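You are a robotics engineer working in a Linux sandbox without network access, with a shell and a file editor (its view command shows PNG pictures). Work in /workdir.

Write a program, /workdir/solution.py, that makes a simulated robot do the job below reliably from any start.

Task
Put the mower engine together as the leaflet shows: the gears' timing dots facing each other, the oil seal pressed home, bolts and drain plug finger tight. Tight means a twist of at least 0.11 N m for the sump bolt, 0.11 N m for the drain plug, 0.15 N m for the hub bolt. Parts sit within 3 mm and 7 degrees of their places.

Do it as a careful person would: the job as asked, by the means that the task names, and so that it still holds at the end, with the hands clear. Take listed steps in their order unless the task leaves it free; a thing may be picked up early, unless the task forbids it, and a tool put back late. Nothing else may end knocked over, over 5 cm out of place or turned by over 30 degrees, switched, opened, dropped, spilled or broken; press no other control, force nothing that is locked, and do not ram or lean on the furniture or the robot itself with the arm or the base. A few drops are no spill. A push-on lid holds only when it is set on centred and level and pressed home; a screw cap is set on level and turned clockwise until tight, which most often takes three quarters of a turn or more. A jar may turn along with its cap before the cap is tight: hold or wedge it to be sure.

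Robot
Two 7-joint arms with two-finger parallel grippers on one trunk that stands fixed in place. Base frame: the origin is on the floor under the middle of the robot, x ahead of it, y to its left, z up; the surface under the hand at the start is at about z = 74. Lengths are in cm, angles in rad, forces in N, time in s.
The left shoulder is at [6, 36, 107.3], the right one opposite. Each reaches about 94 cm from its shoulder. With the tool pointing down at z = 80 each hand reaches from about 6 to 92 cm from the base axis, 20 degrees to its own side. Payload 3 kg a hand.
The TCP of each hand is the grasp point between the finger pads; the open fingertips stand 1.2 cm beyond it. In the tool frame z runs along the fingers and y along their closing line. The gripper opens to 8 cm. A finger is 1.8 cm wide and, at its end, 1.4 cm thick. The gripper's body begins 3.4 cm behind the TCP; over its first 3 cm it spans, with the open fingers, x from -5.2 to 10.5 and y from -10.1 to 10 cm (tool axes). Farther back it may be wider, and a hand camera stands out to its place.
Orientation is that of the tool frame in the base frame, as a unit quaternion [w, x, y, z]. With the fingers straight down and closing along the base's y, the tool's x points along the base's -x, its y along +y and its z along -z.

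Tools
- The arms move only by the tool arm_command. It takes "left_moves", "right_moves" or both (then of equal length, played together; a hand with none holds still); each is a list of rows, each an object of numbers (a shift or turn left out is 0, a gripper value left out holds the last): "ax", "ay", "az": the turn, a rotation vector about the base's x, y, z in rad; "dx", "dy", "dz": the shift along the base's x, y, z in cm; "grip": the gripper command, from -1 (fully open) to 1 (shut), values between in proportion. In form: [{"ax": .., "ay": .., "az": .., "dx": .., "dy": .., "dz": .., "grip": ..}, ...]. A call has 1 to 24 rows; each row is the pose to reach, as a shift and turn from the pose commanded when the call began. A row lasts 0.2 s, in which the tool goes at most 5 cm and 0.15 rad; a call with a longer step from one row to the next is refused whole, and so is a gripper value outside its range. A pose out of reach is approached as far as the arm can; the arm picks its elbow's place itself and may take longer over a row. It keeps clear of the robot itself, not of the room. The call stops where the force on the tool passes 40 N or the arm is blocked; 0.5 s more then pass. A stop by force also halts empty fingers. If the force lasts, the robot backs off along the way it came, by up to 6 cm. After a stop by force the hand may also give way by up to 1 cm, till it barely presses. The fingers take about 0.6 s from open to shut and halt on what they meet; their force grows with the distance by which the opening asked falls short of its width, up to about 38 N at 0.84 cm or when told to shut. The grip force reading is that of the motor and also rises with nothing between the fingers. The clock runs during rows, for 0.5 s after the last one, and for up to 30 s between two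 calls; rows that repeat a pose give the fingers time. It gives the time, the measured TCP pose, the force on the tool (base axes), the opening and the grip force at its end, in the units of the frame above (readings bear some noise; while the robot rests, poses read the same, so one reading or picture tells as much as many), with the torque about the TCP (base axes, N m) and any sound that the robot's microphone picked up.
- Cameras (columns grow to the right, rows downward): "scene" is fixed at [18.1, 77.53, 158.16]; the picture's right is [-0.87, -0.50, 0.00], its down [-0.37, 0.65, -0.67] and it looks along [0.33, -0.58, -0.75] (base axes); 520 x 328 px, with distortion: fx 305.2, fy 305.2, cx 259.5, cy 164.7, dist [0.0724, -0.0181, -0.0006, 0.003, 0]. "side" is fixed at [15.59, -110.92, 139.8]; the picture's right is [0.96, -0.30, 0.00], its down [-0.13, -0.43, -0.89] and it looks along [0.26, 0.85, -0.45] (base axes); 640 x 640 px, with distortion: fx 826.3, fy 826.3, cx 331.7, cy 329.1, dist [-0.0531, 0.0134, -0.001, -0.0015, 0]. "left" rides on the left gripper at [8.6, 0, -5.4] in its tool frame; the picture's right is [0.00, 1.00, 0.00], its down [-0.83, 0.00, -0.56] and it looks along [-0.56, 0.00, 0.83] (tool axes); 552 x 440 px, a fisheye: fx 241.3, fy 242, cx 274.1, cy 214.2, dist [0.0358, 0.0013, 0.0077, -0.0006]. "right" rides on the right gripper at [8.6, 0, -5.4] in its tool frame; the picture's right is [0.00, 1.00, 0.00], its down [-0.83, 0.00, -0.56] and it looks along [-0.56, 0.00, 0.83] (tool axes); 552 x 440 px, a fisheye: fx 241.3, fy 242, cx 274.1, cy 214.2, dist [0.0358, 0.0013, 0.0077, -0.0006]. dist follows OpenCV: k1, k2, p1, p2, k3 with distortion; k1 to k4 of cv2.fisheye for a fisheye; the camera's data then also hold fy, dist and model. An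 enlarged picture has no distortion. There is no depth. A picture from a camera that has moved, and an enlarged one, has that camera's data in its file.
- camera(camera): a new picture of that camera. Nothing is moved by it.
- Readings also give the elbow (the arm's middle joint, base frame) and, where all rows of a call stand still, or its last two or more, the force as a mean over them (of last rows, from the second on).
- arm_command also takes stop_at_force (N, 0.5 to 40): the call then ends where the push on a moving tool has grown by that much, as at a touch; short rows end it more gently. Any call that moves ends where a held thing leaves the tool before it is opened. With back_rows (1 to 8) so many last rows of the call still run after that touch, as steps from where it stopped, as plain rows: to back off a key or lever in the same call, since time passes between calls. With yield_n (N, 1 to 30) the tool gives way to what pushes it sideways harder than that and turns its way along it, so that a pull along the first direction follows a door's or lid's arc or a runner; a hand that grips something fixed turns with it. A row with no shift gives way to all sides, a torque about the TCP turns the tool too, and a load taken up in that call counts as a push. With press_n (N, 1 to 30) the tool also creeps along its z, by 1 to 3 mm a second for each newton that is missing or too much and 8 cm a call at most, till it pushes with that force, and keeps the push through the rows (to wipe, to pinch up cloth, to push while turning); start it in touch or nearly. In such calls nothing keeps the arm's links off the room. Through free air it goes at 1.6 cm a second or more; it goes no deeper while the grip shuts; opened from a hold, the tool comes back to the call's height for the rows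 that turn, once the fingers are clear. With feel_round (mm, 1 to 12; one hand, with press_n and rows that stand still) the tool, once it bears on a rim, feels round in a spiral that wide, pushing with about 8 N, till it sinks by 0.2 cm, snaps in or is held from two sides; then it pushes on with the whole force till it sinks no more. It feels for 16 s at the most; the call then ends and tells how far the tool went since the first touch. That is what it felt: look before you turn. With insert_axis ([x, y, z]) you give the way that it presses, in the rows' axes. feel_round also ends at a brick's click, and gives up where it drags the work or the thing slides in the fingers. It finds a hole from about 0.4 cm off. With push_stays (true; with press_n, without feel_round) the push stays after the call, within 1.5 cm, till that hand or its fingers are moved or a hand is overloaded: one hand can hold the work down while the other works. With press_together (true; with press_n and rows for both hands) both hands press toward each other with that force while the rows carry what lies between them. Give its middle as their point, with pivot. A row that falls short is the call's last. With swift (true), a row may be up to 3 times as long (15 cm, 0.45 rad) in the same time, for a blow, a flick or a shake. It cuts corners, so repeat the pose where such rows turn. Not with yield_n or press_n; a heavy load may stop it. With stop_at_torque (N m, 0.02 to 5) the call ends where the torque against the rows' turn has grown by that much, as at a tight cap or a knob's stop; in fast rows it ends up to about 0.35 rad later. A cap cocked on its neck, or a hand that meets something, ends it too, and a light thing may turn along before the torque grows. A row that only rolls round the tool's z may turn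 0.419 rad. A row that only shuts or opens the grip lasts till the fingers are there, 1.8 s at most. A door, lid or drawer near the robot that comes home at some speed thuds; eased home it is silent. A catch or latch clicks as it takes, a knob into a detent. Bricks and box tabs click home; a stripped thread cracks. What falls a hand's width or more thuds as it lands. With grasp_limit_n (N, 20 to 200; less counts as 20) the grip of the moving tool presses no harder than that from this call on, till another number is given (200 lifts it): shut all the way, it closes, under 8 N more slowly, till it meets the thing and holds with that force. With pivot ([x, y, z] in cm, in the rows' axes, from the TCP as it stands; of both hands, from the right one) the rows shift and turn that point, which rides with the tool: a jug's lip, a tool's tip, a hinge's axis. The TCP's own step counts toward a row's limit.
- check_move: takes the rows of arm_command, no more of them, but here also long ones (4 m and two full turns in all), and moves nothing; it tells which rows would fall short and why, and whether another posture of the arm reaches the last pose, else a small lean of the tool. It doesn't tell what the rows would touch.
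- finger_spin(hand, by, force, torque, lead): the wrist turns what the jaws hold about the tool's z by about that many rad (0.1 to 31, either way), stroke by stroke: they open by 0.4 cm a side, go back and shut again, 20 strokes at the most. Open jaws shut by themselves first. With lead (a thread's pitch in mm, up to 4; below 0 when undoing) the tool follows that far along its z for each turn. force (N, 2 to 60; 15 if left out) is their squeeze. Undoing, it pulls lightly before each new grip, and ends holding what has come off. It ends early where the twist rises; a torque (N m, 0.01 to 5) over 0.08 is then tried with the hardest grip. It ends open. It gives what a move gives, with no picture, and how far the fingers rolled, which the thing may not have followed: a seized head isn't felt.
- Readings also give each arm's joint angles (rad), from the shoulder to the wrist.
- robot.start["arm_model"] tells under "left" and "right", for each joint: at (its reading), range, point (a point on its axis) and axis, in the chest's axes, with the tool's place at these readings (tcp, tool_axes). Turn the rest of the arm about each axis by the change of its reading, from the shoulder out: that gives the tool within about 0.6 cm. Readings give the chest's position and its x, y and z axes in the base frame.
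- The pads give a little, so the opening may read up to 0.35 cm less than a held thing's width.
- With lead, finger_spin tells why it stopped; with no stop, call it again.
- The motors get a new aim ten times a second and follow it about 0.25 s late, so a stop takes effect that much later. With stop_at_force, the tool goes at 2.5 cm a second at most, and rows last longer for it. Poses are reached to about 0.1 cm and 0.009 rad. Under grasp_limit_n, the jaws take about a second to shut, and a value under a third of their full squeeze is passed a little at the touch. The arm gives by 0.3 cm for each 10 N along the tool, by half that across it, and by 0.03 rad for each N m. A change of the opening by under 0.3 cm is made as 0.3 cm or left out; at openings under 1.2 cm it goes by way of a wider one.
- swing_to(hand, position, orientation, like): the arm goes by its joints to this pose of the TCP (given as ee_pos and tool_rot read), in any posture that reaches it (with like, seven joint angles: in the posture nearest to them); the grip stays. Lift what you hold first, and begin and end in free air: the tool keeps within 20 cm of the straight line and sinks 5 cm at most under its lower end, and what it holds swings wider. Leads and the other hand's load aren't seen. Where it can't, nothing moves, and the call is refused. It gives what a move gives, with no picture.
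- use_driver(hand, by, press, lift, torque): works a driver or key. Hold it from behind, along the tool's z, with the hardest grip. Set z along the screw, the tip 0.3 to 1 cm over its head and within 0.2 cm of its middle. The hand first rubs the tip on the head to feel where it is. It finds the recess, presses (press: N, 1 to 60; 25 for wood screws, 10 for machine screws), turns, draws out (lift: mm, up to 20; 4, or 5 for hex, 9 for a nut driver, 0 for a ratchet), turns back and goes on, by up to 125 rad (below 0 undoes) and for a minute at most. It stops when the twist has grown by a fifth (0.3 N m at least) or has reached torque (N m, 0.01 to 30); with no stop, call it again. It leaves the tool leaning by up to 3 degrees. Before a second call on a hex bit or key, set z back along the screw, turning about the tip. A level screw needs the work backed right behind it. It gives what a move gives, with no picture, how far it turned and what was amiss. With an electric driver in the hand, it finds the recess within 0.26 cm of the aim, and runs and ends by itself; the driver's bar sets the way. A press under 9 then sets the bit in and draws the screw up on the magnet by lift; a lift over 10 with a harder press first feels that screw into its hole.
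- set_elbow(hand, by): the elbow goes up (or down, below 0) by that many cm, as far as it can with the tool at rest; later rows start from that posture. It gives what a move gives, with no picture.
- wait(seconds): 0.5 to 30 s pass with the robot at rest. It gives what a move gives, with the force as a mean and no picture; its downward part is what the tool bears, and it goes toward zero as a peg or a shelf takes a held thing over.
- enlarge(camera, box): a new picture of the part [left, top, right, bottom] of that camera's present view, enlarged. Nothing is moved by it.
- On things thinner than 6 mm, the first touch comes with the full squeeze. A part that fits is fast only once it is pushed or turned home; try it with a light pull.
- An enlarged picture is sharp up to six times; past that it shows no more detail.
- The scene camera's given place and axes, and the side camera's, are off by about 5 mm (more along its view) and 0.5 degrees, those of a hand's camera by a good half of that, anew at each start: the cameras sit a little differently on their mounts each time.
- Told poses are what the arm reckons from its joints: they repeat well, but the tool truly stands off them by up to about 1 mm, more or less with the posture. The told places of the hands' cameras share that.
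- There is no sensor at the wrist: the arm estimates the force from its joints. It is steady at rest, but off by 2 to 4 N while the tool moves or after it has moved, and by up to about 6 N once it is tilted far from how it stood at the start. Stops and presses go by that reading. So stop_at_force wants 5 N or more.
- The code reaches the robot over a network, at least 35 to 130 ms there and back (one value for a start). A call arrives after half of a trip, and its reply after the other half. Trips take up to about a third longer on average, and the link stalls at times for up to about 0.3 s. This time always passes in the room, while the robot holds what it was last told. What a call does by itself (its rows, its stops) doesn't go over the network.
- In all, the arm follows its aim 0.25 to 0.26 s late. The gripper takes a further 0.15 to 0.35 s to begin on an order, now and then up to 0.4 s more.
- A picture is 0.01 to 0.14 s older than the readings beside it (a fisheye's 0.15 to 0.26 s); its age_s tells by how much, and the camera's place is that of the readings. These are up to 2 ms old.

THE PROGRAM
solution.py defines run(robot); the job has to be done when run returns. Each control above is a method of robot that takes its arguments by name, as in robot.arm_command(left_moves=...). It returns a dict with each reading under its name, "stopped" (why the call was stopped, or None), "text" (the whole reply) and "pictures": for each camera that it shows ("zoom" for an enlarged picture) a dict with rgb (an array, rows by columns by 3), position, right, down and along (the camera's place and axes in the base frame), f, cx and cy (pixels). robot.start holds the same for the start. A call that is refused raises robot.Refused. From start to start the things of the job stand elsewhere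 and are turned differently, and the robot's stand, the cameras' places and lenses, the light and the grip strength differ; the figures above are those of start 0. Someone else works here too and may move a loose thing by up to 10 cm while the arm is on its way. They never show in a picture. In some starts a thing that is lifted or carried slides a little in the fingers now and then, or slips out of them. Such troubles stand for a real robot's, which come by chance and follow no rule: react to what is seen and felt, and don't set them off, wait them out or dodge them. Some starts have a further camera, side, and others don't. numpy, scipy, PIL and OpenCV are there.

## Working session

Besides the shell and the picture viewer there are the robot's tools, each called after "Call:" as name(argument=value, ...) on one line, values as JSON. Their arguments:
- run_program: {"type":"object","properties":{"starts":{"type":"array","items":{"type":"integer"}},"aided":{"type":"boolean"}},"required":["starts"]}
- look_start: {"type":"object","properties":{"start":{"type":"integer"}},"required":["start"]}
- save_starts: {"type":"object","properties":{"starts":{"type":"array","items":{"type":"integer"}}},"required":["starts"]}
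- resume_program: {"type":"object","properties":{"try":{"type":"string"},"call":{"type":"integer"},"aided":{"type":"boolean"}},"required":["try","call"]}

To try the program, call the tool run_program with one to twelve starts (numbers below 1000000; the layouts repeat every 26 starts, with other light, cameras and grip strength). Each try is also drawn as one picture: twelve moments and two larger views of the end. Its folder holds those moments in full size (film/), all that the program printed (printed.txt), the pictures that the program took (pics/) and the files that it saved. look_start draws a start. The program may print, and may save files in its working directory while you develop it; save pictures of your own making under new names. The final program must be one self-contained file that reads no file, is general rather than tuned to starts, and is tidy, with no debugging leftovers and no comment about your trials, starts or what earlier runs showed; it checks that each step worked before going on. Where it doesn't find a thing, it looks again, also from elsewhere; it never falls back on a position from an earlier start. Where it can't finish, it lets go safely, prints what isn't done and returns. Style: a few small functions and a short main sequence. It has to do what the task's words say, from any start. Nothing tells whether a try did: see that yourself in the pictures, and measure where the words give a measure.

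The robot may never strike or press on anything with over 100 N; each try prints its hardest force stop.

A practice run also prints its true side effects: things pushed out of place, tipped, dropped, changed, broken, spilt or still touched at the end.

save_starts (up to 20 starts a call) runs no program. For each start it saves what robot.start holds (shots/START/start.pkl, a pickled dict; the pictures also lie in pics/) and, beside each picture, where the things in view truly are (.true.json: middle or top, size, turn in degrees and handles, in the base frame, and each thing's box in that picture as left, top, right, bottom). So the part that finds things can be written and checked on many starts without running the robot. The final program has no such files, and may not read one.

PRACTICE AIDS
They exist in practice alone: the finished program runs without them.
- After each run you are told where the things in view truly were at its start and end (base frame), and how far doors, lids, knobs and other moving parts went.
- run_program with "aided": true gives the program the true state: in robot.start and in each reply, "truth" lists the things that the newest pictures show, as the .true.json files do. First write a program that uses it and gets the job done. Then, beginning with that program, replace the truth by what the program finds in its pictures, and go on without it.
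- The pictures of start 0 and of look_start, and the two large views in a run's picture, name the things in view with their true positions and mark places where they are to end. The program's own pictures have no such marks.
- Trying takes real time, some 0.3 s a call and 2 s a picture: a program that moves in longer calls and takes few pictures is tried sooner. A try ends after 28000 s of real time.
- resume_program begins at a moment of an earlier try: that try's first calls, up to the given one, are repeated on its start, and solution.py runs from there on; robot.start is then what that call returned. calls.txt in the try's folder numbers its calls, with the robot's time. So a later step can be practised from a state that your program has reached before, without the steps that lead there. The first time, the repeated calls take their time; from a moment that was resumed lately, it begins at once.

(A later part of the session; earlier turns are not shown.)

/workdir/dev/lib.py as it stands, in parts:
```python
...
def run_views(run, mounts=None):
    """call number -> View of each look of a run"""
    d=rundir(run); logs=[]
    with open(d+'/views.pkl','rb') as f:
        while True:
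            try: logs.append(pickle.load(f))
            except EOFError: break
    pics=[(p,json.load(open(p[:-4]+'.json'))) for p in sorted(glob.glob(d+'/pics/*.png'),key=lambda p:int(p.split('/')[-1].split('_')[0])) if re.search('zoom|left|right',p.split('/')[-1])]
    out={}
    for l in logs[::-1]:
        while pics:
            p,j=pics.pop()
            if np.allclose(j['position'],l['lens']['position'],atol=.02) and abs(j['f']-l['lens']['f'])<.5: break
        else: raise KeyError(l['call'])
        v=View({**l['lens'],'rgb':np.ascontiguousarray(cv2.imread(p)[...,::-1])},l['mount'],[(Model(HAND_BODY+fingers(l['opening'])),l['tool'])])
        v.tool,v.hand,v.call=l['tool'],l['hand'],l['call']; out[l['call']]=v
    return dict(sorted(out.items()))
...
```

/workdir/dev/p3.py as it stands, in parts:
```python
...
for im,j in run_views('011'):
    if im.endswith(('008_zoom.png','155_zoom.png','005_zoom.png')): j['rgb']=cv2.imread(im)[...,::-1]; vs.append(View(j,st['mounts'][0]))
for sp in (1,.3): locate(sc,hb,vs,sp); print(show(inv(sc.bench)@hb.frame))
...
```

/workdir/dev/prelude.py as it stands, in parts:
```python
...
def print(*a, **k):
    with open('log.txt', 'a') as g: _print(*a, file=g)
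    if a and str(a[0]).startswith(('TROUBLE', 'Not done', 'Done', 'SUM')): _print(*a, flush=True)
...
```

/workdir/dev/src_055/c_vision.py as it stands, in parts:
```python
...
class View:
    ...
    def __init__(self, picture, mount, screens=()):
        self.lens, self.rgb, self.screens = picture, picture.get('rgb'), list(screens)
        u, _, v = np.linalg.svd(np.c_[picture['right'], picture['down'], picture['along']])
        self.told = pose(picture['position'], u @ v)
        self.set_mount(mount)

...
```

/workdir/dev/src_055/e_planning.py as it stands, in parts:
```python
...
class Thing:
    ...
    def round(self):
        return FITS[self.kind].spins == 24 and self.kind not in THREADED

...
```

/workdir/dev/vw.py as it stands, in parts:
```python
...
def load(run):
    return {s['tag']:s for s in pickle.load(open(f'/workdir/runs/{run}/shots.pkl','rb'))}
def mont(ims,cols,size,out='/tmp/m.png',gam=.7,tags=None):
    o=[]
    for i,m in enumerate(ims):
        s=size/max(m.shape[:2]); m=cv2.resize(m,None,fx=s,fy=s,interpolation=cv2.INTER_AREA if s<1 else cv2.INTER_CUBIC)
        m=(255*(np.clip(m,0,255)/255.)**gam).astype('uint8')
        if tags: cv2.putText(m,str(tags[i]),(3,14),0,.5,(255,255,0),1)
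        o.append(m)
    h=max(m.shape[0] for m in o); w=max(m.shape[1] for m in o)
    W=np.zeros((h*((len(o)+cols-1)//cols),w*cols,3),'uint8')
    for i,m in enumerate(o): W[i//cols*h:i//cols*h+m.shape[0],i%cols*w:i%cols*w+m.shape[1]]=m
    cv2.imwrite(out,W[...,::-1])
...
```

Call:
run_program(starts=[54,56,58,60,61,62,63])

```text
start 54: the program ran to its end; ended at 2915 s after 1349 calls; force stops 0; side effects: none; picture: runs/055_start54/film.png
truly, at the start (base frame, cm): crank gear middle [77.1, 36.3, 75.1], turned -41.0 degrees; camshaft middle [67.0, 34.6, 78.0], turned 89.0 degrees; governor gear middle [43.3, 15.1, 75.1], turned 91.0 degrees; governor spool middle [76.8, 7.3, 74.7], turned 136.0 degrees; oil strainer middle [61.8, -38.6, 75.5], turned -74.0 degrees; thrust washer middle [44.5, -13.5, 75.5], turned -90.0 degrees; dowel pin middle [41.8, 0.2, 75.2], turned -157.0 degrees; dowel pin middle [60.1, -32.7, 75.2], turned 67.0 degrees; sump gasket middle [66.1, -18.8, 75.3], turned -90.0 degrees; sump cover middle [50.3, 33.7, 76.6], turned -99.0 degrees; drive pulley middle [78.5, 53.5, 74.9], turned -170.0 degrees; drive hub middle [66.9, 25.8, 75.6], turned -176.0 degrees; oil seal middle [71.8, 16.8, 74.4], turned -129.0 degrees; sump bolt middle [53.5, -5.2, 74.6], turned -175.0 degrees; sump bolt middle [73.6, 13.4, 75.0], turned -63.0 degrees; sump bolt middle [50.2, -9.7, 74.6], turned 120.0 degrees
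truly, at the end (base frame, cm): crank gear middle [58.0, 7.8, 82.1], turned -90.0 degrees; camshaft middle [58.0, 13.2, 80.4], turned -90.0 degrees; governor gear middle [53.0, 11.9, 82.1], turned 64.0 degrees; governor spool middle [53.0, 11.9, 83.8], turned -89.0 degrees; oil strainer middle [52.6, 5.5, 81.3], turned 151.0 degrees; thrust washer middle [58.0, 7.8, 83.3], turned 0.0 degrees; dowel pin middle [57.1, 18.9, 82.0], turned -37.0 degrees; dowel pin middle [56.1, 1.5, 82.0], turned -10.0 degrees; sump gasket middle [56.3, 10.2, 82.1], turned -90.0 degrees; sump cover middle [56.4, 10.2, 84.8], turned -90.0 degrees; drive pulley middle [58.0, 7.8, 88.8], turned 40.0 degrees; drive hub middle [58.0, 7.8, 91.3], turned -159.0 degrees; sump bolt middle [49.9, 2.9, 83.6], turned -144.0 degrees; sump bolt middle [51.7, 15.7, 83.6], turned 97.0 degrees; sump bolt middle [62.3, 3.0, 83.6], turned -148.0 degrees; sump bolt middle [62.5, 16.8, 83.6], turned 21.0 degrees
Done: the engine is together.

start 56: the program ran to its end; ended at 2905 s after 1376 calls; force stops 0; side effects: en dowel0 is still touched; picture: runs/055_start56/film.png
truly, at the start (base frame, cm): crank gear middle [51.7, 44.7, 75.1], turned 78.0 degrees; camshaft middle [72.6, 33.1, 78.0], turned -28.0 degrees; governor gear middle [33.3, 17.6, 75.1], turned 79.0 degrees; governor spool middle [40.0, 9.3, 74.7], turned -10.0 degrees; oil strainer middle [28.6, -17.6, 75.5], turned 60.0 degrees; thrust washer middle [29.5, -28.5, 75.5], turned -90.0 degrees; dowel pin middle [33.7, -18.7, 75.2], turned 170.0 degrees; dowel pin middle [37.3, -15.5, 75.8], turned -116.0 degrees; sump gasket middle [51.1, -33.8, 75.3], turned -90.0 degrees; sump cover middle [34.3, 31.9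, 76.6], turned -8.0 degrees; drive pulley middle [64.6, 20.1, 74.9], turned 157.0 degrees; drive hub middle [30.4, 2.2, 75.6], turned -145.0 degrees; oil seal middle [58.9, -20.6, 74.4], turned 91.0 degrees; sump bolt middle [34.4, -24.1, 74.6], turned -105.0 degrees; sump bolt middle [32.6, -46.5, 74.6], turned -157.0 degrees; sump bolt middle [52.9, -16.7, 74.6], turned 108.0 degrees
truly, at the end (base frame, cm): crank gear middle [43.0, -7.2, 82.1], turned -90.0 degrees; camshaft middle [43.0, -1.8, 80.4], turned -89.0 degrees; governor gear middle [38.0, -3.2, 82.1], turned -94.0 degrees; governor spool middle [37.9, -3.1, 83.8], turned 8.0 degrees; oil strainer middle [37.6, -9.6, 81.3], turned 120.0 degrees; thrust washer middle [43.0, -7.2, 83.3], turned -151.0 degrees; dowel pin middle [9.5, -1.9, 10.0], turned 81.0 degrees; dowel pin middle [42.1, 3.9, 82.0], turned 59.0 degrees; sump gasket middle [51.1, -33.8, 75.3], turned -90.0 degrees; sump cover middle [34.3, 31.9, 76.6], turned -8.0 degrees; drive pulley middle [64.6, 20.1, 74.9], turned 157.0 degrees; drive hub middle [30.4, 2.2, 75.6], turned -145.0 degrees; oil seal middle [58.9, -20.6, 74.4], turned 91.0 degrees; sump bolt middle [35.0, -23.6, 74.7], turned 34.0 degrees; sump bolt middle [32.6, -46.5, 74.6], turned -157.0 degrees; sump bolt middle [52.9, -16.7, 74.6], turned 108.0 degrees
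Trouble: the washer slipped out.
Trouble: the spool is not where it was.
Trouble: the dowel slipped out.
Trouble: the fingers missed the dowel.
Trouble: the dowel sits 0.5 cm too high.
Trouble: the fingers missed the dowel.
Trouble: the fingers missed the dowel.
Trouble: the arm did not get there.
Trouble: the fingers missed the dowel.
Trouble: the fingers missed the dowel.
Trouble: the fingers missed the dowel.
Trouble: the dowel is not where it was.
Trouble: the fingers missed the dowel.
Trouble: no hand can look there.
Trouble: the fingers missed the dowel.
Not done: dowel, gasket, cover, sump bolt, drain plug, seal, pulley, hub, hub bolt (the fingers missed the dowel).

start 58: the program ran to its end; ended at 3388 s after 1611 calls; force stops 0; side effects: none; picture: runs/055_start58/film.png
truly, at the start (base frame, cm): crank gear middle [93.9, 34.1, 75.1], turned -169.0 degrees; camshaft middle [71.6, 6.9, 78.0], turned 161.0 degrees; governor gear middle [54.9, -10.5, 75.1], turned -61.0 degrees; governor spool middle [86.5, 40.4, 74.7], turned -158.0 degrees; oil strainer middle [82.4, -18.3, 75.5], turned 106.0 degrees; thrust washer middle [54.5, -28.5, 75.5], turned -90.0 degrees; dowel pin middle [54.3, 1.2, 75.2], turned -65.0 degrees; dowel pin middle [66.4, -41.7, 75.2], turned 8.0 degrees; sump gasket middle [76.1, -33.8, 75.3], turned -90.0 degrees; sump cover middle [58.3, 30.8, 76.6], turned -125.0 degrees; drive pulley middle [90.1, 22.9, 74.9], turned 144.0 degrees; drive hub middle [78.9, 32.0, 75.6], turned 159.0 degrees; oil seal middle [74.8, -45.9, 74.4], turned -57.0 degrees; sump bolt middle [67.3, -50.6, 74.6], turned -126.0 degrees; sump bolt middle [57.9, -39.9, 74.6], turned -178.0 degrees; sump bolt middle [53.1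, -15.2, 74.6], turned 74.0 degrees
truly, at the end (base frame, cm): crank gear middle [68.0, -7.2, 82.1], turned -90.0 degrees; camshaft middle [68.0, -1.8, 80.4], turned -90.0 degrees; governor gear middle [63.0, -3.1, 82.1], turned -93.0 degrees; governor spool middle [63.0, -3.1, 83.8], turned -172.0 degrees; oil strainer middle [62.6, -9.6, 81.3], turned 92.0 degrees; thrust washer middle [68.0, -7.2, 83.3], turned 113.0 degrees; dowel pin middle [67.1, 3.9, 82.0], turned -88.0 degrees; dowel pin middle [66.1, -13.5, 82.0], turned -97.0 degrees; sump gasket middle [66.4, -4.8, 82.1], turned -90.0 degrees; sump cover middle [66.4, -4.8, 84.8], turned -90.0 degrees; drive pulley middle [68.0, -7.2, 88.8], turned 114.0 degrees; drive hub middle [68.0, -7.1, 91.3], turned 129.0 degrees; oil seal middle [68.0, -7.1, 87.3], turned -26.0 degrees; sump bolt middle [72.3, -12.0, 83.6], turned -51.0 degrees; sump bolt middle [72.5, 1.8, 83.6], turned -28.0 degrees; sump bolt middle [60.0, -12.1, 83.6], turned -138.0 degrees
Trouble: the hub bolt is not in its hole.
Done: the engine is together.

start 60: the program ran to its end; ended at 2928 s after 1401 calls; force stops 1, the hardest at 40 N; side effects: none; picture: runs/055_start60/film.png
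truly, at the start (base frame, cm): crank gear middle [75.9, 34.9, 75.1], turned 110.0 degrees; camshaft middle [67.2, 48.7, 78.0], turned 44.0 degrees; governor gear middle [70.8, -9.5, 75.1], turned -179.0 degrees; governor spool middle [50.2, 15.7, 74.7], turned 139.0 degrees; oil strainer middle [53.3, -18.0, 75.5], turned -119.0 degrees; thrust washer middle [44.5, -23.5, 75.5], turned -90.0 degrees; dowel pin middle [42.9, 7.7, 75.2], turned -79.0 degrees; dowel pin middle [45.4, -42.2, 75.2], turned -15.0 degrees; sump gasket middle [66.1, -28.8, 75.3], turned -90.0 degrees; sump cover middle [49.6, 29.6, 76.6], turned -81.0 degrees; drive pulley middle [74.2, 14.4, 74.9], turned -166.0 degrees; drive hub middle [64.6, 18.9, 75.6], turned 38.0 degrees; oil seal middle [72.8, 1.7, 74.4], turned -101.0 degrees; sump bolt middle [58.6, -45.0, 74.6], turned -18.0 degrees; sump bolt middle [51.7, -43.7, 74.6], turned -99.0 degrees; sump bolt middle [42.5, -12.7, 74.6], turned -170.0 degrees
truly, at the end (base frame, cm): crank gear middle [58.0, -2.2, 82.1], turned -90.0 degrees; camshaft middle [58.0, 3.2, 80.4], turned -89.0 degrees; governor gear middle [53.0, 1.9, 82.1], turned 87.0 degrees; governor spool middle [53.0, 1.9, 83.8], turned -70.0 degrees; oil strainer middle [52.6, -4.6, 81.3], turned -130.0 degrees; thrust washer middle [58.0, -2.2, 83.3], turned 0.0 degrees; dowel pin middle [57.1, 8.9, 82.0], turned -154.0 degrees; dowel pin middle [56.0, -8.5, 82.0], turned -119.0 degrees; sump gasket middle [56.3, 0.2, 82.1], turned -90.0 degrees; sump cover middle [56.4, 0.2, 84.8], turned -90.0 degrees; drive pulley middle [58.0, -2.2, 88.8], turned 104.0 degrees; drive hub middle [58.0, -2.2, 91.3], turned 143.0 degrees; sump bolt middle [51.7, 5.7, 83.6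], turned 29.0 degrees; sump bolt middle [50.0, -7.1, 83.6], turned -139.0 degrees; sump bolt middle [62.5, 6.8, 83.6], turned 16.0 degrees; sump bolt middle [62.3, -7.0, 83.6], turned -63.0 degrees
Trouble: the engine does not show clearly.
Trouble: the dowel sits 0.3 cm too high.
Done: the engine is together.

start 61: the program ran to its end; ended at 2616 s after 1276 calls; force stops 0; side effects: none; picture: runs/055_start61/film.png
truly, at the start (base frame, cm): crank gear middle [76.4, 39.9, 75.1], turned -28.0 degrees; camshaft middle [45.6, 11.5, 78.0], turned 26.0 degrees; governor gear middle [88.4, 55.4, 75.1], turned 53.0 degrees; governor spool middle [75.4, 9.9, 74.7], turned -174.0 degrees; oil strainer middle [55.8, -34.6, 75.5], turned -9.0 degrees; thrust washer middle [44.5, -13.5, 75.5], turned -90.0 degrees; dowel pin middle [80.3, -13.8, 75.2], turned -68.0 degrees; dowel pin middle [58.8, -38.7, 75.2], turned -153.0 degrees; sump gasket middle [66.1, -18.8, 75.3], turned -90.0 degrees; sump cover middle [50.3, 43.3, 76.6], turned 111.0 degrees; drive pulley middle [62.0, 26.3, 74.9], turned -58.0 degrees; drive hub middle [72.2, 1.5, 75.6], turned -152.0 degrees; oil seal middle [70.2, 16.8, 74.4], turned 89.0 degrees; sump bolt middle [44.9, -2.3, 74.6], turned 176.0 degrees; sump bolt middle [48.9, -34.2, 74.6], turned 174.0 degrees; sump bolt middle [63.4, -31.2, 75.2], turned -91.0 degrees
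truly, at the end (base frame, cm): crank gear middle [58.0, 7.8, 82.1], turned -89.0 degrees; camshaft middle [58.0, 13.2, 80.4], turned -90.0 degrees; governor gear middle [53.0, 11.9, 82.1], turned 19.0 degrees; governor spool middle [53.0, 11.9, 83.8], turned -38.0 degrees; oil strainer middle [52.6, 5.4, 81.3], turned -115.0 degrees; thrust washer middle [58.0, 7.8, 83.3], turned -20.0 degrees; dowel pin middle [56.0, 1.5, 82.0], turned 157.0 degrees; dowel pin middle [57.1, 18.9, 82.0], turned 59.0 degrees; sump gasket middle [56.4, 10.2, 82.1], turned -90.0 degrees; sump cover middle [56.4, 10.2, 84.8], turned -90.0 degrees; drive pulley middle [58.0, 7.8, 88.8], turned -42.0 degrees; drive hub middle [58.0, 7.8, 91.3], turned -47.0 degrees; sump bolt middle [51.7, 15.7, 83.6], turned 110.0 degrees; sump bolt middle [50.0, 2.9, 83.6], turned -143.0 degrees; sump bolt middle [62.3, 3.0, 83.6], turned -45.0 degrees; sump bolt middle [62.5, 16.8, 83.6], turned 40.0 degrees
Done: the engine is together.

start 62: the program ran to its end; ended at 3698 s after 1762 calls; force stops 0; side effects: none; picture: runs/055_start62/film.png
truly, at the start (base frame, cm): crank gear middle [54.3, -5.5, 75.1], turned 174.0 degrees; camshaft middle [63.3, 17.2, 78.0], turned 8.0 degrees; governor gear middle [61.0, 1.2, 75.1], turned 141.0 degrees; governor spool middle [44.9, -8.5, 74.7], turned -34.0 degrees; oil strainer middle [47.4, -50.0, 75.5], turned 164.0 degrees; thrust washer middle [44.5, -43.5, 75.5], turned -90.0 degrees; dowel pin middle [49.7, -66.2, 75.2], turned -173.0 degrees; dowel pin middle [45.8, -34.5, 75.2], turned -162.0 degrees; sump gasket middle [66.1, -48.8, 75.3], turned -90.0 degrees; sump cover middle [47.8, 11.3, 76.6], turned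 -92.0 degrees; drive pulley middle [83.5, 7.8, 74.9], turned 67.0 degrees; drive hub middle [73.2, -1.9, 75.6], turned -125.0 degrees; oil seal middle [40.2, -17.8, 74.4], turned -158.0 degrees; sump bolt middle [41.1, -25.0, 74.6], turned -119.0 degrees; sump bolt middle [51.1, -39.2, 74.6], turned -83.0 degrees; sump bolt middle [69.6, -33.5, 74.6], turned 38.0 degrees
truly, at the end (base frame, cm): crank gear middle [58.0, -22.2, 82.1], turned -90.0 degrees; camshaft middle [58.0, -16.8, 80.4], turned -89.0 degrees; governor gear middle [53.0, -18.1, 82.1], turned -93.0 degrees; governor spool middle [53.0, -18.1, 83.8], turned -64.0 degrees; oil strainer middle [52.6, -24.6, 81.3], turned -166.0 degrees; thrust washer middle [58.0, -22.1, 83.3], turned 114.0 degrees; dowel pin middle [56.1, -28.5, 82.0], turned -128.0 degrees; dowel pin middle [57.1, -11.1, 82.0], turned 31.0 degrees; sump gasket middle [56.4, -19.8, 82.1], turned -90.0 degrees; sump cover middle [56.4, -19.8, 84.8], turned -90.0 degrees; drive pulley middle [58.0, -22.2, 88.8], turned 66.0 degrees; drive hub middle [58.0, -22.1, 91.3], turned -125.0 degrees; oil seal middle [58.0, -22.2, 87.3], turned 141.0 degrees; sump bolt middle [50.0, -27.1, 83.6], turned -81.0 degrees; sump bolt middle [62.5, -13.2, 83.6], turned 15.0 degrees; sump bolt middle [62.3, -27.0, 83.6], turned -78.0 degrees
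Trouble: the camshaft is not where it was.
Trouble: the camshaft is not where it was put.
Trouble: the spool does not go in.
Trouble: the sump bolt is not where it was.
Done: the engine is together.

start 63: the program ran to its end; ended at 2608 s after 1274 calls; force stops 0; side effects: none; picture: runs/055_start63/film.png
truly, at the start (base frame, cm): crank gear middle [85.1, 34.0, 75.1], turned 25.0 degrees; camshaft middle [73.9, 22.4, 78.0], turned 100.0 degrees; governor gear middle [68.9, 12.5, 75.1], turned 104.0 degrees; governor spool middle [36.9, 15.3, 74.7], turned 5.0 degrees; oil strainer middle [63.3, -8.5, 75.5], turned 50.0 degrees; thrust washer middle [39.5, -18.5, 75.5], turned -90.0 degrees; dowel pin middle [43.5, -42.3, 75.2], turned -12.0 degrees; dowel pin middle [59.3, -38.6, 75.2], turned -67.0 degrees; sump gasket middle [61.1, -23.8, 75.3], turned -90.0 degrees; sump cover middle [48.0, 34.8, 76.6], turned -92.0 degrees; drive pulley middle [57.0, 50.1, 74.9], turned -178.0 degrees; drive hub middle [68.8, 43.6, 75.6], turned 162.0 degrees; oil seal middle [40.7, 9.7, 74.4], turned -117.0 degrees; sump bolt middle [37.7, -40.5, 74.6], turned -175.0 degrees; sump bolt middle [42.1, 12.3, 75.0], turned 108.0 degrees; sump bolt middle [42.9, -9.7, 74.6], turned -38.0 degrees
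truly, at the end (base frame, cm): crank gear middle [53.0, 2.8, 82.1], turned -90.0 degrees; camshaft middle [53.0, 8.2, 80.4], turned -90.0 degrees; governor spool middle [48.0, 6.9, 83.8], turned 5.0 degrees; oil strainer middle [47.6, 0.4, 81.3], turned 35.0 degrees; thrust washer middle [53.0, 2.8, 83.3], turned 151.0 degrees; dowel pin middle [51.1, -3.5, 82.0], turned -52.0 degrees; dowel pin middle [52.1, 13.9, 82.0], turned 110.0 degrees; sump gasket middle [51.3, 5.2, 82.1], turned -90.0 degrees; sump cover middle [51.4, 5.2, 84.8], turned -90.0 degrees; drive pulley middle [53.0, 2.8, 88.8], turned 152.0 degrees; drive hub middle [53.0, 2.8, 91.3], turned -15.0 degrees; oil seal middle [53.0, 2.8, 87.3], turned 150.0 degrees; sump bolt middle [57.3, -2.0, 83.6], turned -53.0 degrees; sump bolt middle [46.7, 10.7, 83.6], turned 35.0 degrees; sump bolt middle [45.0, -2.1, 83.6], turned -97.0 degrees; sump bolt middle [57.5, 11.8, 83.6], turned -7.0 degrees
Done: the engine is together.
```

```bash
cd /workdir; ls runs/055_start56 runs/055_start56/film; ls runs/055_start56/pics | wc -l; ls runs/055_start56/pics | head -5; sed -n 1,3p runs/055_start56/calls.txt | cut -c1-300; grep -n -i "left the tool\|stopp" runs/055_start56/calls.txt | cut -c1-300 | head
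```

```text
runs/055_start56:
calls.txt
film
film.png
pics
printed.txt
solution.py

runs/055_start56/film:
00_0s.png
01_49s.png
02_105s.png
03_276s.png
04_434s.png
05_694s.png
06_951s.png
07_1174s.png
08_1448s.png
09_1979s.png
10_2486s.png
11_2905s.png
780
000_left.json
000_left.png
000_right.json
000_right.png
000_scene.json
1 0.1 s camera
2 0.1 s camera
3 4.8 s swing_to
```

View /workdir/runs/055_start56/film.png

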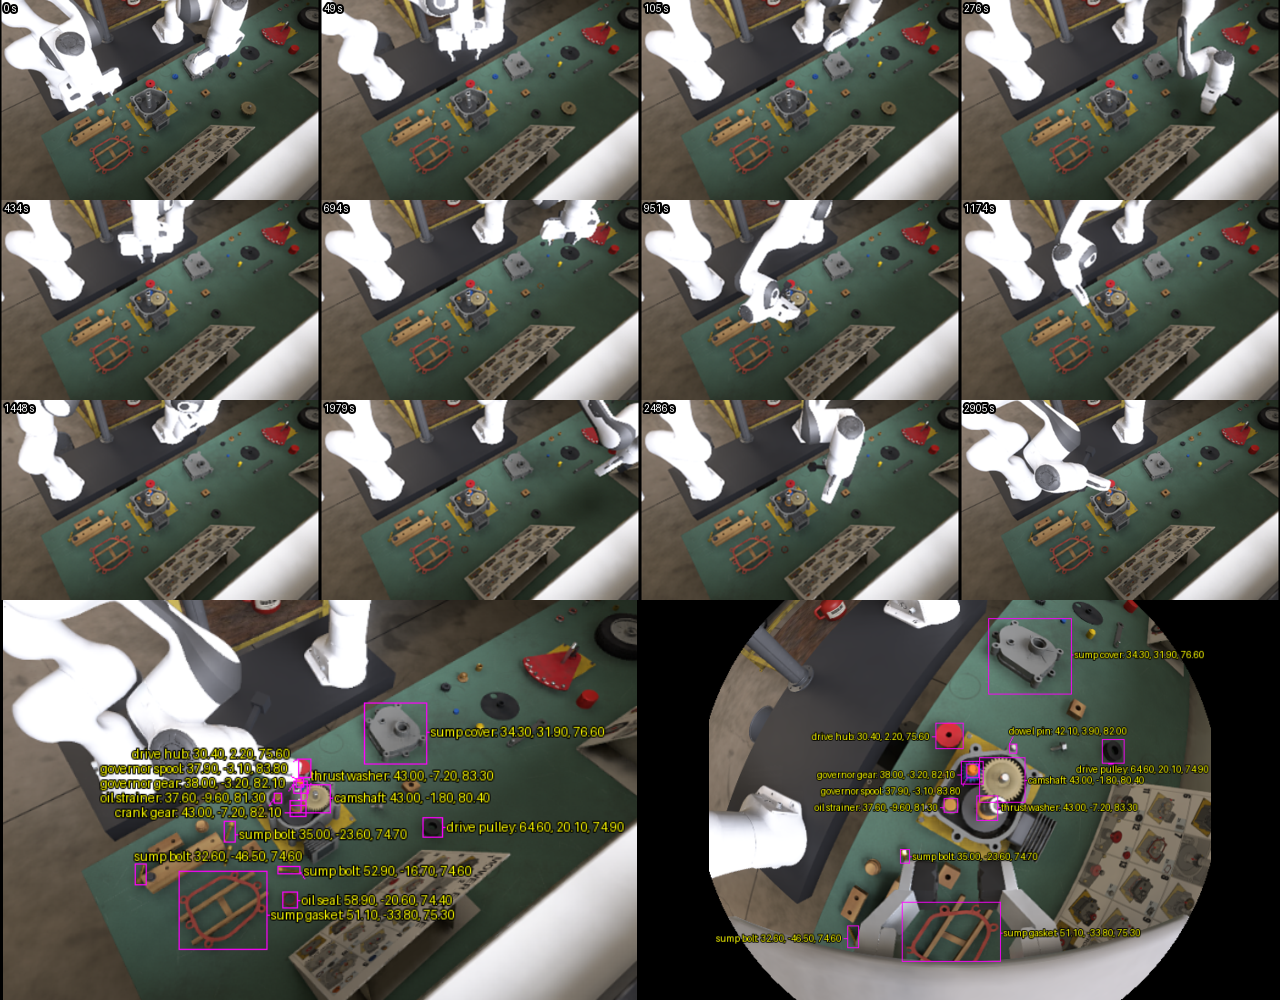

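```bash
cd /workdir && ls runs/055_start56/pics | grep png | tr '\n' ' ' | sed 's/_zoom.png//g; s/.png//g' | cut -c1-200; echo; cat runs/055_start56/pics/$(ls runs/055_start56/pics | grep json | sed -n 200p); cat > dev/pk.py <<'EOF'
"""pk.py RUN list|N N N ...: list the pictures of a run with their calls, or show some"""
import sys,glob,json,cv2,numpy as np
d='/workdir/runs/'+sys.argv[1]
calls=[l.split() for l in open(d+'/calls.txt')]
shots=[c for c in calls if c[3] in('camera','enlarge')]
files=sorted((f for f in glob.glob(d+'/pics/*.png') if not f.split('/')[-1].startswith('000_')),key=lambda f:int(f.split('/')[-1].split('_')[0]))
if sys.argv[2]=='list':
    for k,(f,c) in enumerate(zip(files,shots)):
        if int(sys.argv[3])<=k<=int(sys.argv[4]):
            j=json.load(open(f[:-3]+'json')); p,a=np.array(j['position']),np.array(j['along'])
            print(k,'c'+c[0],'t'+c[1],'eye',np.round(p).astype(int).tolist(),'at',np.round(p+a*(76-p[2])/a[2])[:2].astype(int).tolist())
else:
    ims=[]
    for k in map(int,sys.argv[2:]):
        im=cv2.resize(cv2.imread(files[k]),(420,420)); cv2.putText(im,f'{k} c{shots[k][0]} t{shots[k][1]}',(3,16),0,.55,(0,255,255),2); ims.append(im)
    while len(ims)%3: ims.append(0*ims[0])
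    cv2.imwrite('/tmp/m.png',np.vstack([np.hstack(ims[i:i+3]) for i in range(0,len(ims),3)])); print(len(files),len(shots))
EOF
python3 dev/pk.py 055_start56 list 105 150 | awk '{printf "%s | ", $0} NR%2==0{print ""}'
```

```text
000_left 000_right 000_scene 000_side 001_left 002_right 007 012 017 022 023_left 030 035 040 045 046_right 050 053 055 058 060 063 067 069 073 078 083 089 094 099 1001 1003 1006 1011 1015 1020 1030 1

{"position": [60.47, -17.71, 115.49], "right": [-0.8651, 0.5014, -0.0017], "down": [0.4729, 0.817, 0.3301], "along": [0.167, 0.2847, -0.944], "f": 447.1, "cx": 242.7, "cy": 479.0, "age_s": 0.189}105 c389 t824.0 eye [47, 31, 84] at [50, 36] | 106 c396 t835.6 eye [48, 31, 82] at [51, 34] | 
107 c401 t842.9 eye [48, 31, 90] at [54, 38] | 108 c405 t857.0 eye [60, 31, 114] at [63, 52] | 
109 c407 t859.3 eye [60, 31, 93] at [61, 40] | 110 c410 t863.7 eye [60, 31, 86] at [61, 36] | 
111 c418 t878.1 eye [51, 23, 104] at [79, 39] | 112 c422 t884.9 eye [57, 47, 108] at [57, 58] | 
113 c426 t893.1 eye [50, 34, 118] at [45, 24] | 114 c428 t895.3 eye [50, 34, 97] at [48, 29] | 
115 c431 t900.0 eye [50, 34, 89] at [49, 31] | 116 c443 t936.3 eye [43, -6, 104] at [41, 2] | 
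117 c444 t936.4 eye [43, -6, 104] at [41, 2] | 118 c445 t936.4 eye [43, -6, 105] at [41, 2] | 
119 c451 t950.5 eye [43, -6, 97] at [41, -1] | 120 c452 t950.6 eye [43, -6, 97] at [41, -1] | 
121 c456 t957.3 eye [43, 6, 108] at [53, 0] | 122 c457 t957.3 eye [43, 6, 108] at [53, 0] | 
123 c461 t963.9 eye [43, 19, 111] at [32, -20] | 124 c463 t966.2 eye [43, 19, 90] at [39, 3] | 
125 c466 t970.7 eye [43, 19, 82] at [41, 12] | 126 c470 t978.4 eye [30, -46, 115] at [43, -47] | 
127 c472 t980.7 eye [59, -46, 115] at [66, -35] | 128 c474 t982.6 eye [60, -19, 115] at [67, -7] | 
129 c476 t985.2 eye [29, -19, 115] at [36, -7] | 130 c479 t989.1 eye [51, 0, 108] at [45, 10] | 
131 c483 t995.4 eye [37, 4, 108] at [47, 9] | 132 c487 t1000.5 eye [33, -10, 108] at [43, -4] | 
133 c491 t1005.5 eye [47, -14, 108] at [57, -8] | 134 c494 t1009.8 eye [29, 11, 115] at [41, 18] | 
135 c496 t1013.0 eye [63, 13, 115] at [70, 1] | 136 c499 t1020.3 eye [63, 42, 115] at [64, 28] | 
137 c501 t1022.9 eye [31, 44, 115] at [45, 44] | 138 c504 t1057.0 eye [41, -14, 106] at [62, -14] | 
139 c508 t1068.2 eye [45, 1, 106] at [66, 1] | 140 c512 t1082.9 eye [42, 2, 106] at [62, 2] | 
141 c516 t1088.0 eye [53, 22, 108] at [64, 22] | 142 c522 t1103.4 eye [32, 18, 90] at [48, 14] | 
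143 c525 t1107.9 eye [32, 18, 82] at [39, 16] | 144 c535 t1134.4 eye [28, -3, 90] at [44, -3] | 
145 c536 t1134.6 eye [28, -3, 90] at [44, -3] | 146 c537 t1134.6 eye [28, -3, 90] at [44, -3] | 
147 c542 t1141.4 eye [28, -3, 90] at [45, -3] | 148 c543 t1141.5 eye [28, -3, 90] at [45, -3] | 
149 c548 t1155.4 eye [34, -27, 113] at [34, -2] | 150 c550 t1157.7 eye [34, -27, 93] at [34, -15] | 
```

```bash
cd /workdir && ls && wc -l solution.py && python3 dev/pk.py 055_start56 list 148 200 | head -70
```

```text
dev
pics
runs
shots
solution.py
src
start0
2394 solution.py
148 c543 t1141.5 eye [28, -3, 90] at [45, -3]
149 c548 t1155.4 eye [34, -27, 113] at [34, -2]
150 c550 t1157.7 eye [34, -27, 93] at [34, -15]
151 c553 t1161.8 eye [34, -27, 86] at [34, -21]
152 c568 t1200.0 eye [30, -49, 115] at [44, -49]
153 c570 t1202.0 eye [58, -46, 115] at [65, -34]
154 c572 t1204.6 eye [62, -17, 115] at [69, -5]
155 c574 t1208.0 eye [28, -15, 116] at [40, -8]
156 c577 t1212.3 eye [51, 0, 108] at [56, -10]
157 c581 t1217.0 eye [37, 4, 108] at [47, -2]
158 c585 t1222.0 eye [33, -10, 106] at [54, -10]
159 c589 t1227.2 eye [47, -14, 108] at [57, -8]
160 c592 t1231.0 eye [30, 14, 115] at [42, 21]
161 c594 t1233.9 eye [59, 12, 116] at [71, 5]
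162 c598 t1243.0 eye [61, 42, 115] at [68, 30]
163 c600 t1245.5 eye [29, 41, 115] at [41, 48]
164 c603 t1279.9 eye [58, 44, 104] at [86, 61]
165 c607 t1285.9 eye [46, 64, 106] at [57, 82]
166 c611 t1294.0 eye [58, 45, 106] at [76, 56]
167 c615 t1299.0 eye [46, 65, 106] at [64, 75]
168 c619 t1308.0 eye [41, -1, 108] at [53, 0]
169 c624 t1318.1 eye [39, -6, 102] at [42, -15]
170 c627 t1320.8 eye [39, -6, 95] at [41, -13]
171 c635 t1335.7 eye [30, -44, 115] at [44, -45]
172 c637 t1338.2 eye [63, -48, 115] at [70, -36]
173 c639 t1340.2 eye [60, -16, 115] at [67, -4]
174 c641 t1342.7 eye [31, -17, 116] at [43, -10]
175 c644 t1346.7 eye [47, 4, 108] at [57, -2]
176 c648 t1351.5 eye [33, 0, 108] at [45, 0]
177 c652 t1357.0 eye [37, -14, 108] at [48, -14]
178 c656 t1363.4 eye [51, -10, 108] at [56, 0]
179 c659 t1367.3 eye [30, 13, 115] at [42, 20]
180 c661 t1370.0 eye [61, 12, 115] at [68, 0]
181 c665 t1379.5 eye [63, 45, 113] at [63, 20]
182 c667 t1382.7 eye [25, 46, 115] at [37, 53]
183 c671 t1419.4 eye [38, -45, 108] at [49, -45]
184 c675 t1424.7 eye [49, -65, 108] at [59, -59]
185 c679 t1433.9 eye [54, -3, 108] at [63, 3]
186 c683 t1439.2 eye [41, 0, 108] at [51, 5]
187 c687 t1444.2 eye [29, -2, 108] at [35, 8]
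188 c691 t1450.0 eye [29, 21, 108] at [41, 21]
189 c695 t1459.0 eye [30, -1, 108] at [41, -1]
190 c699 t1464.2 eye [30, -23, 108] at [41, -23]
191 c703 t1473.9 eye [52, -6, 108] at [62, -12]
192 c707 t1479.2 eye [30, -6, 106] at [48, 4]
193 c712 t1489.8 eye [37, -12, 98] at [37, -10]
194 c715 t1493.0 eye [37, -13, 93] at [37, -11]
195 c728 t1532.0 eye [42, 1, 95] at [42, -1]
196 c729 t1532.2 eye [42, 1, 95] at [42, -1]
197 c730 t1532.2 eye [42, 1, 95] at [42, -1]
198 c738 t1544.2 eye [42, 1, 96] at [42, -1]
199 c739 t1544.2 eye [42, 1, 96] at [42, -1]
200 c743 t1550.8 eye [38, -4, 95] at [44, 8]
```

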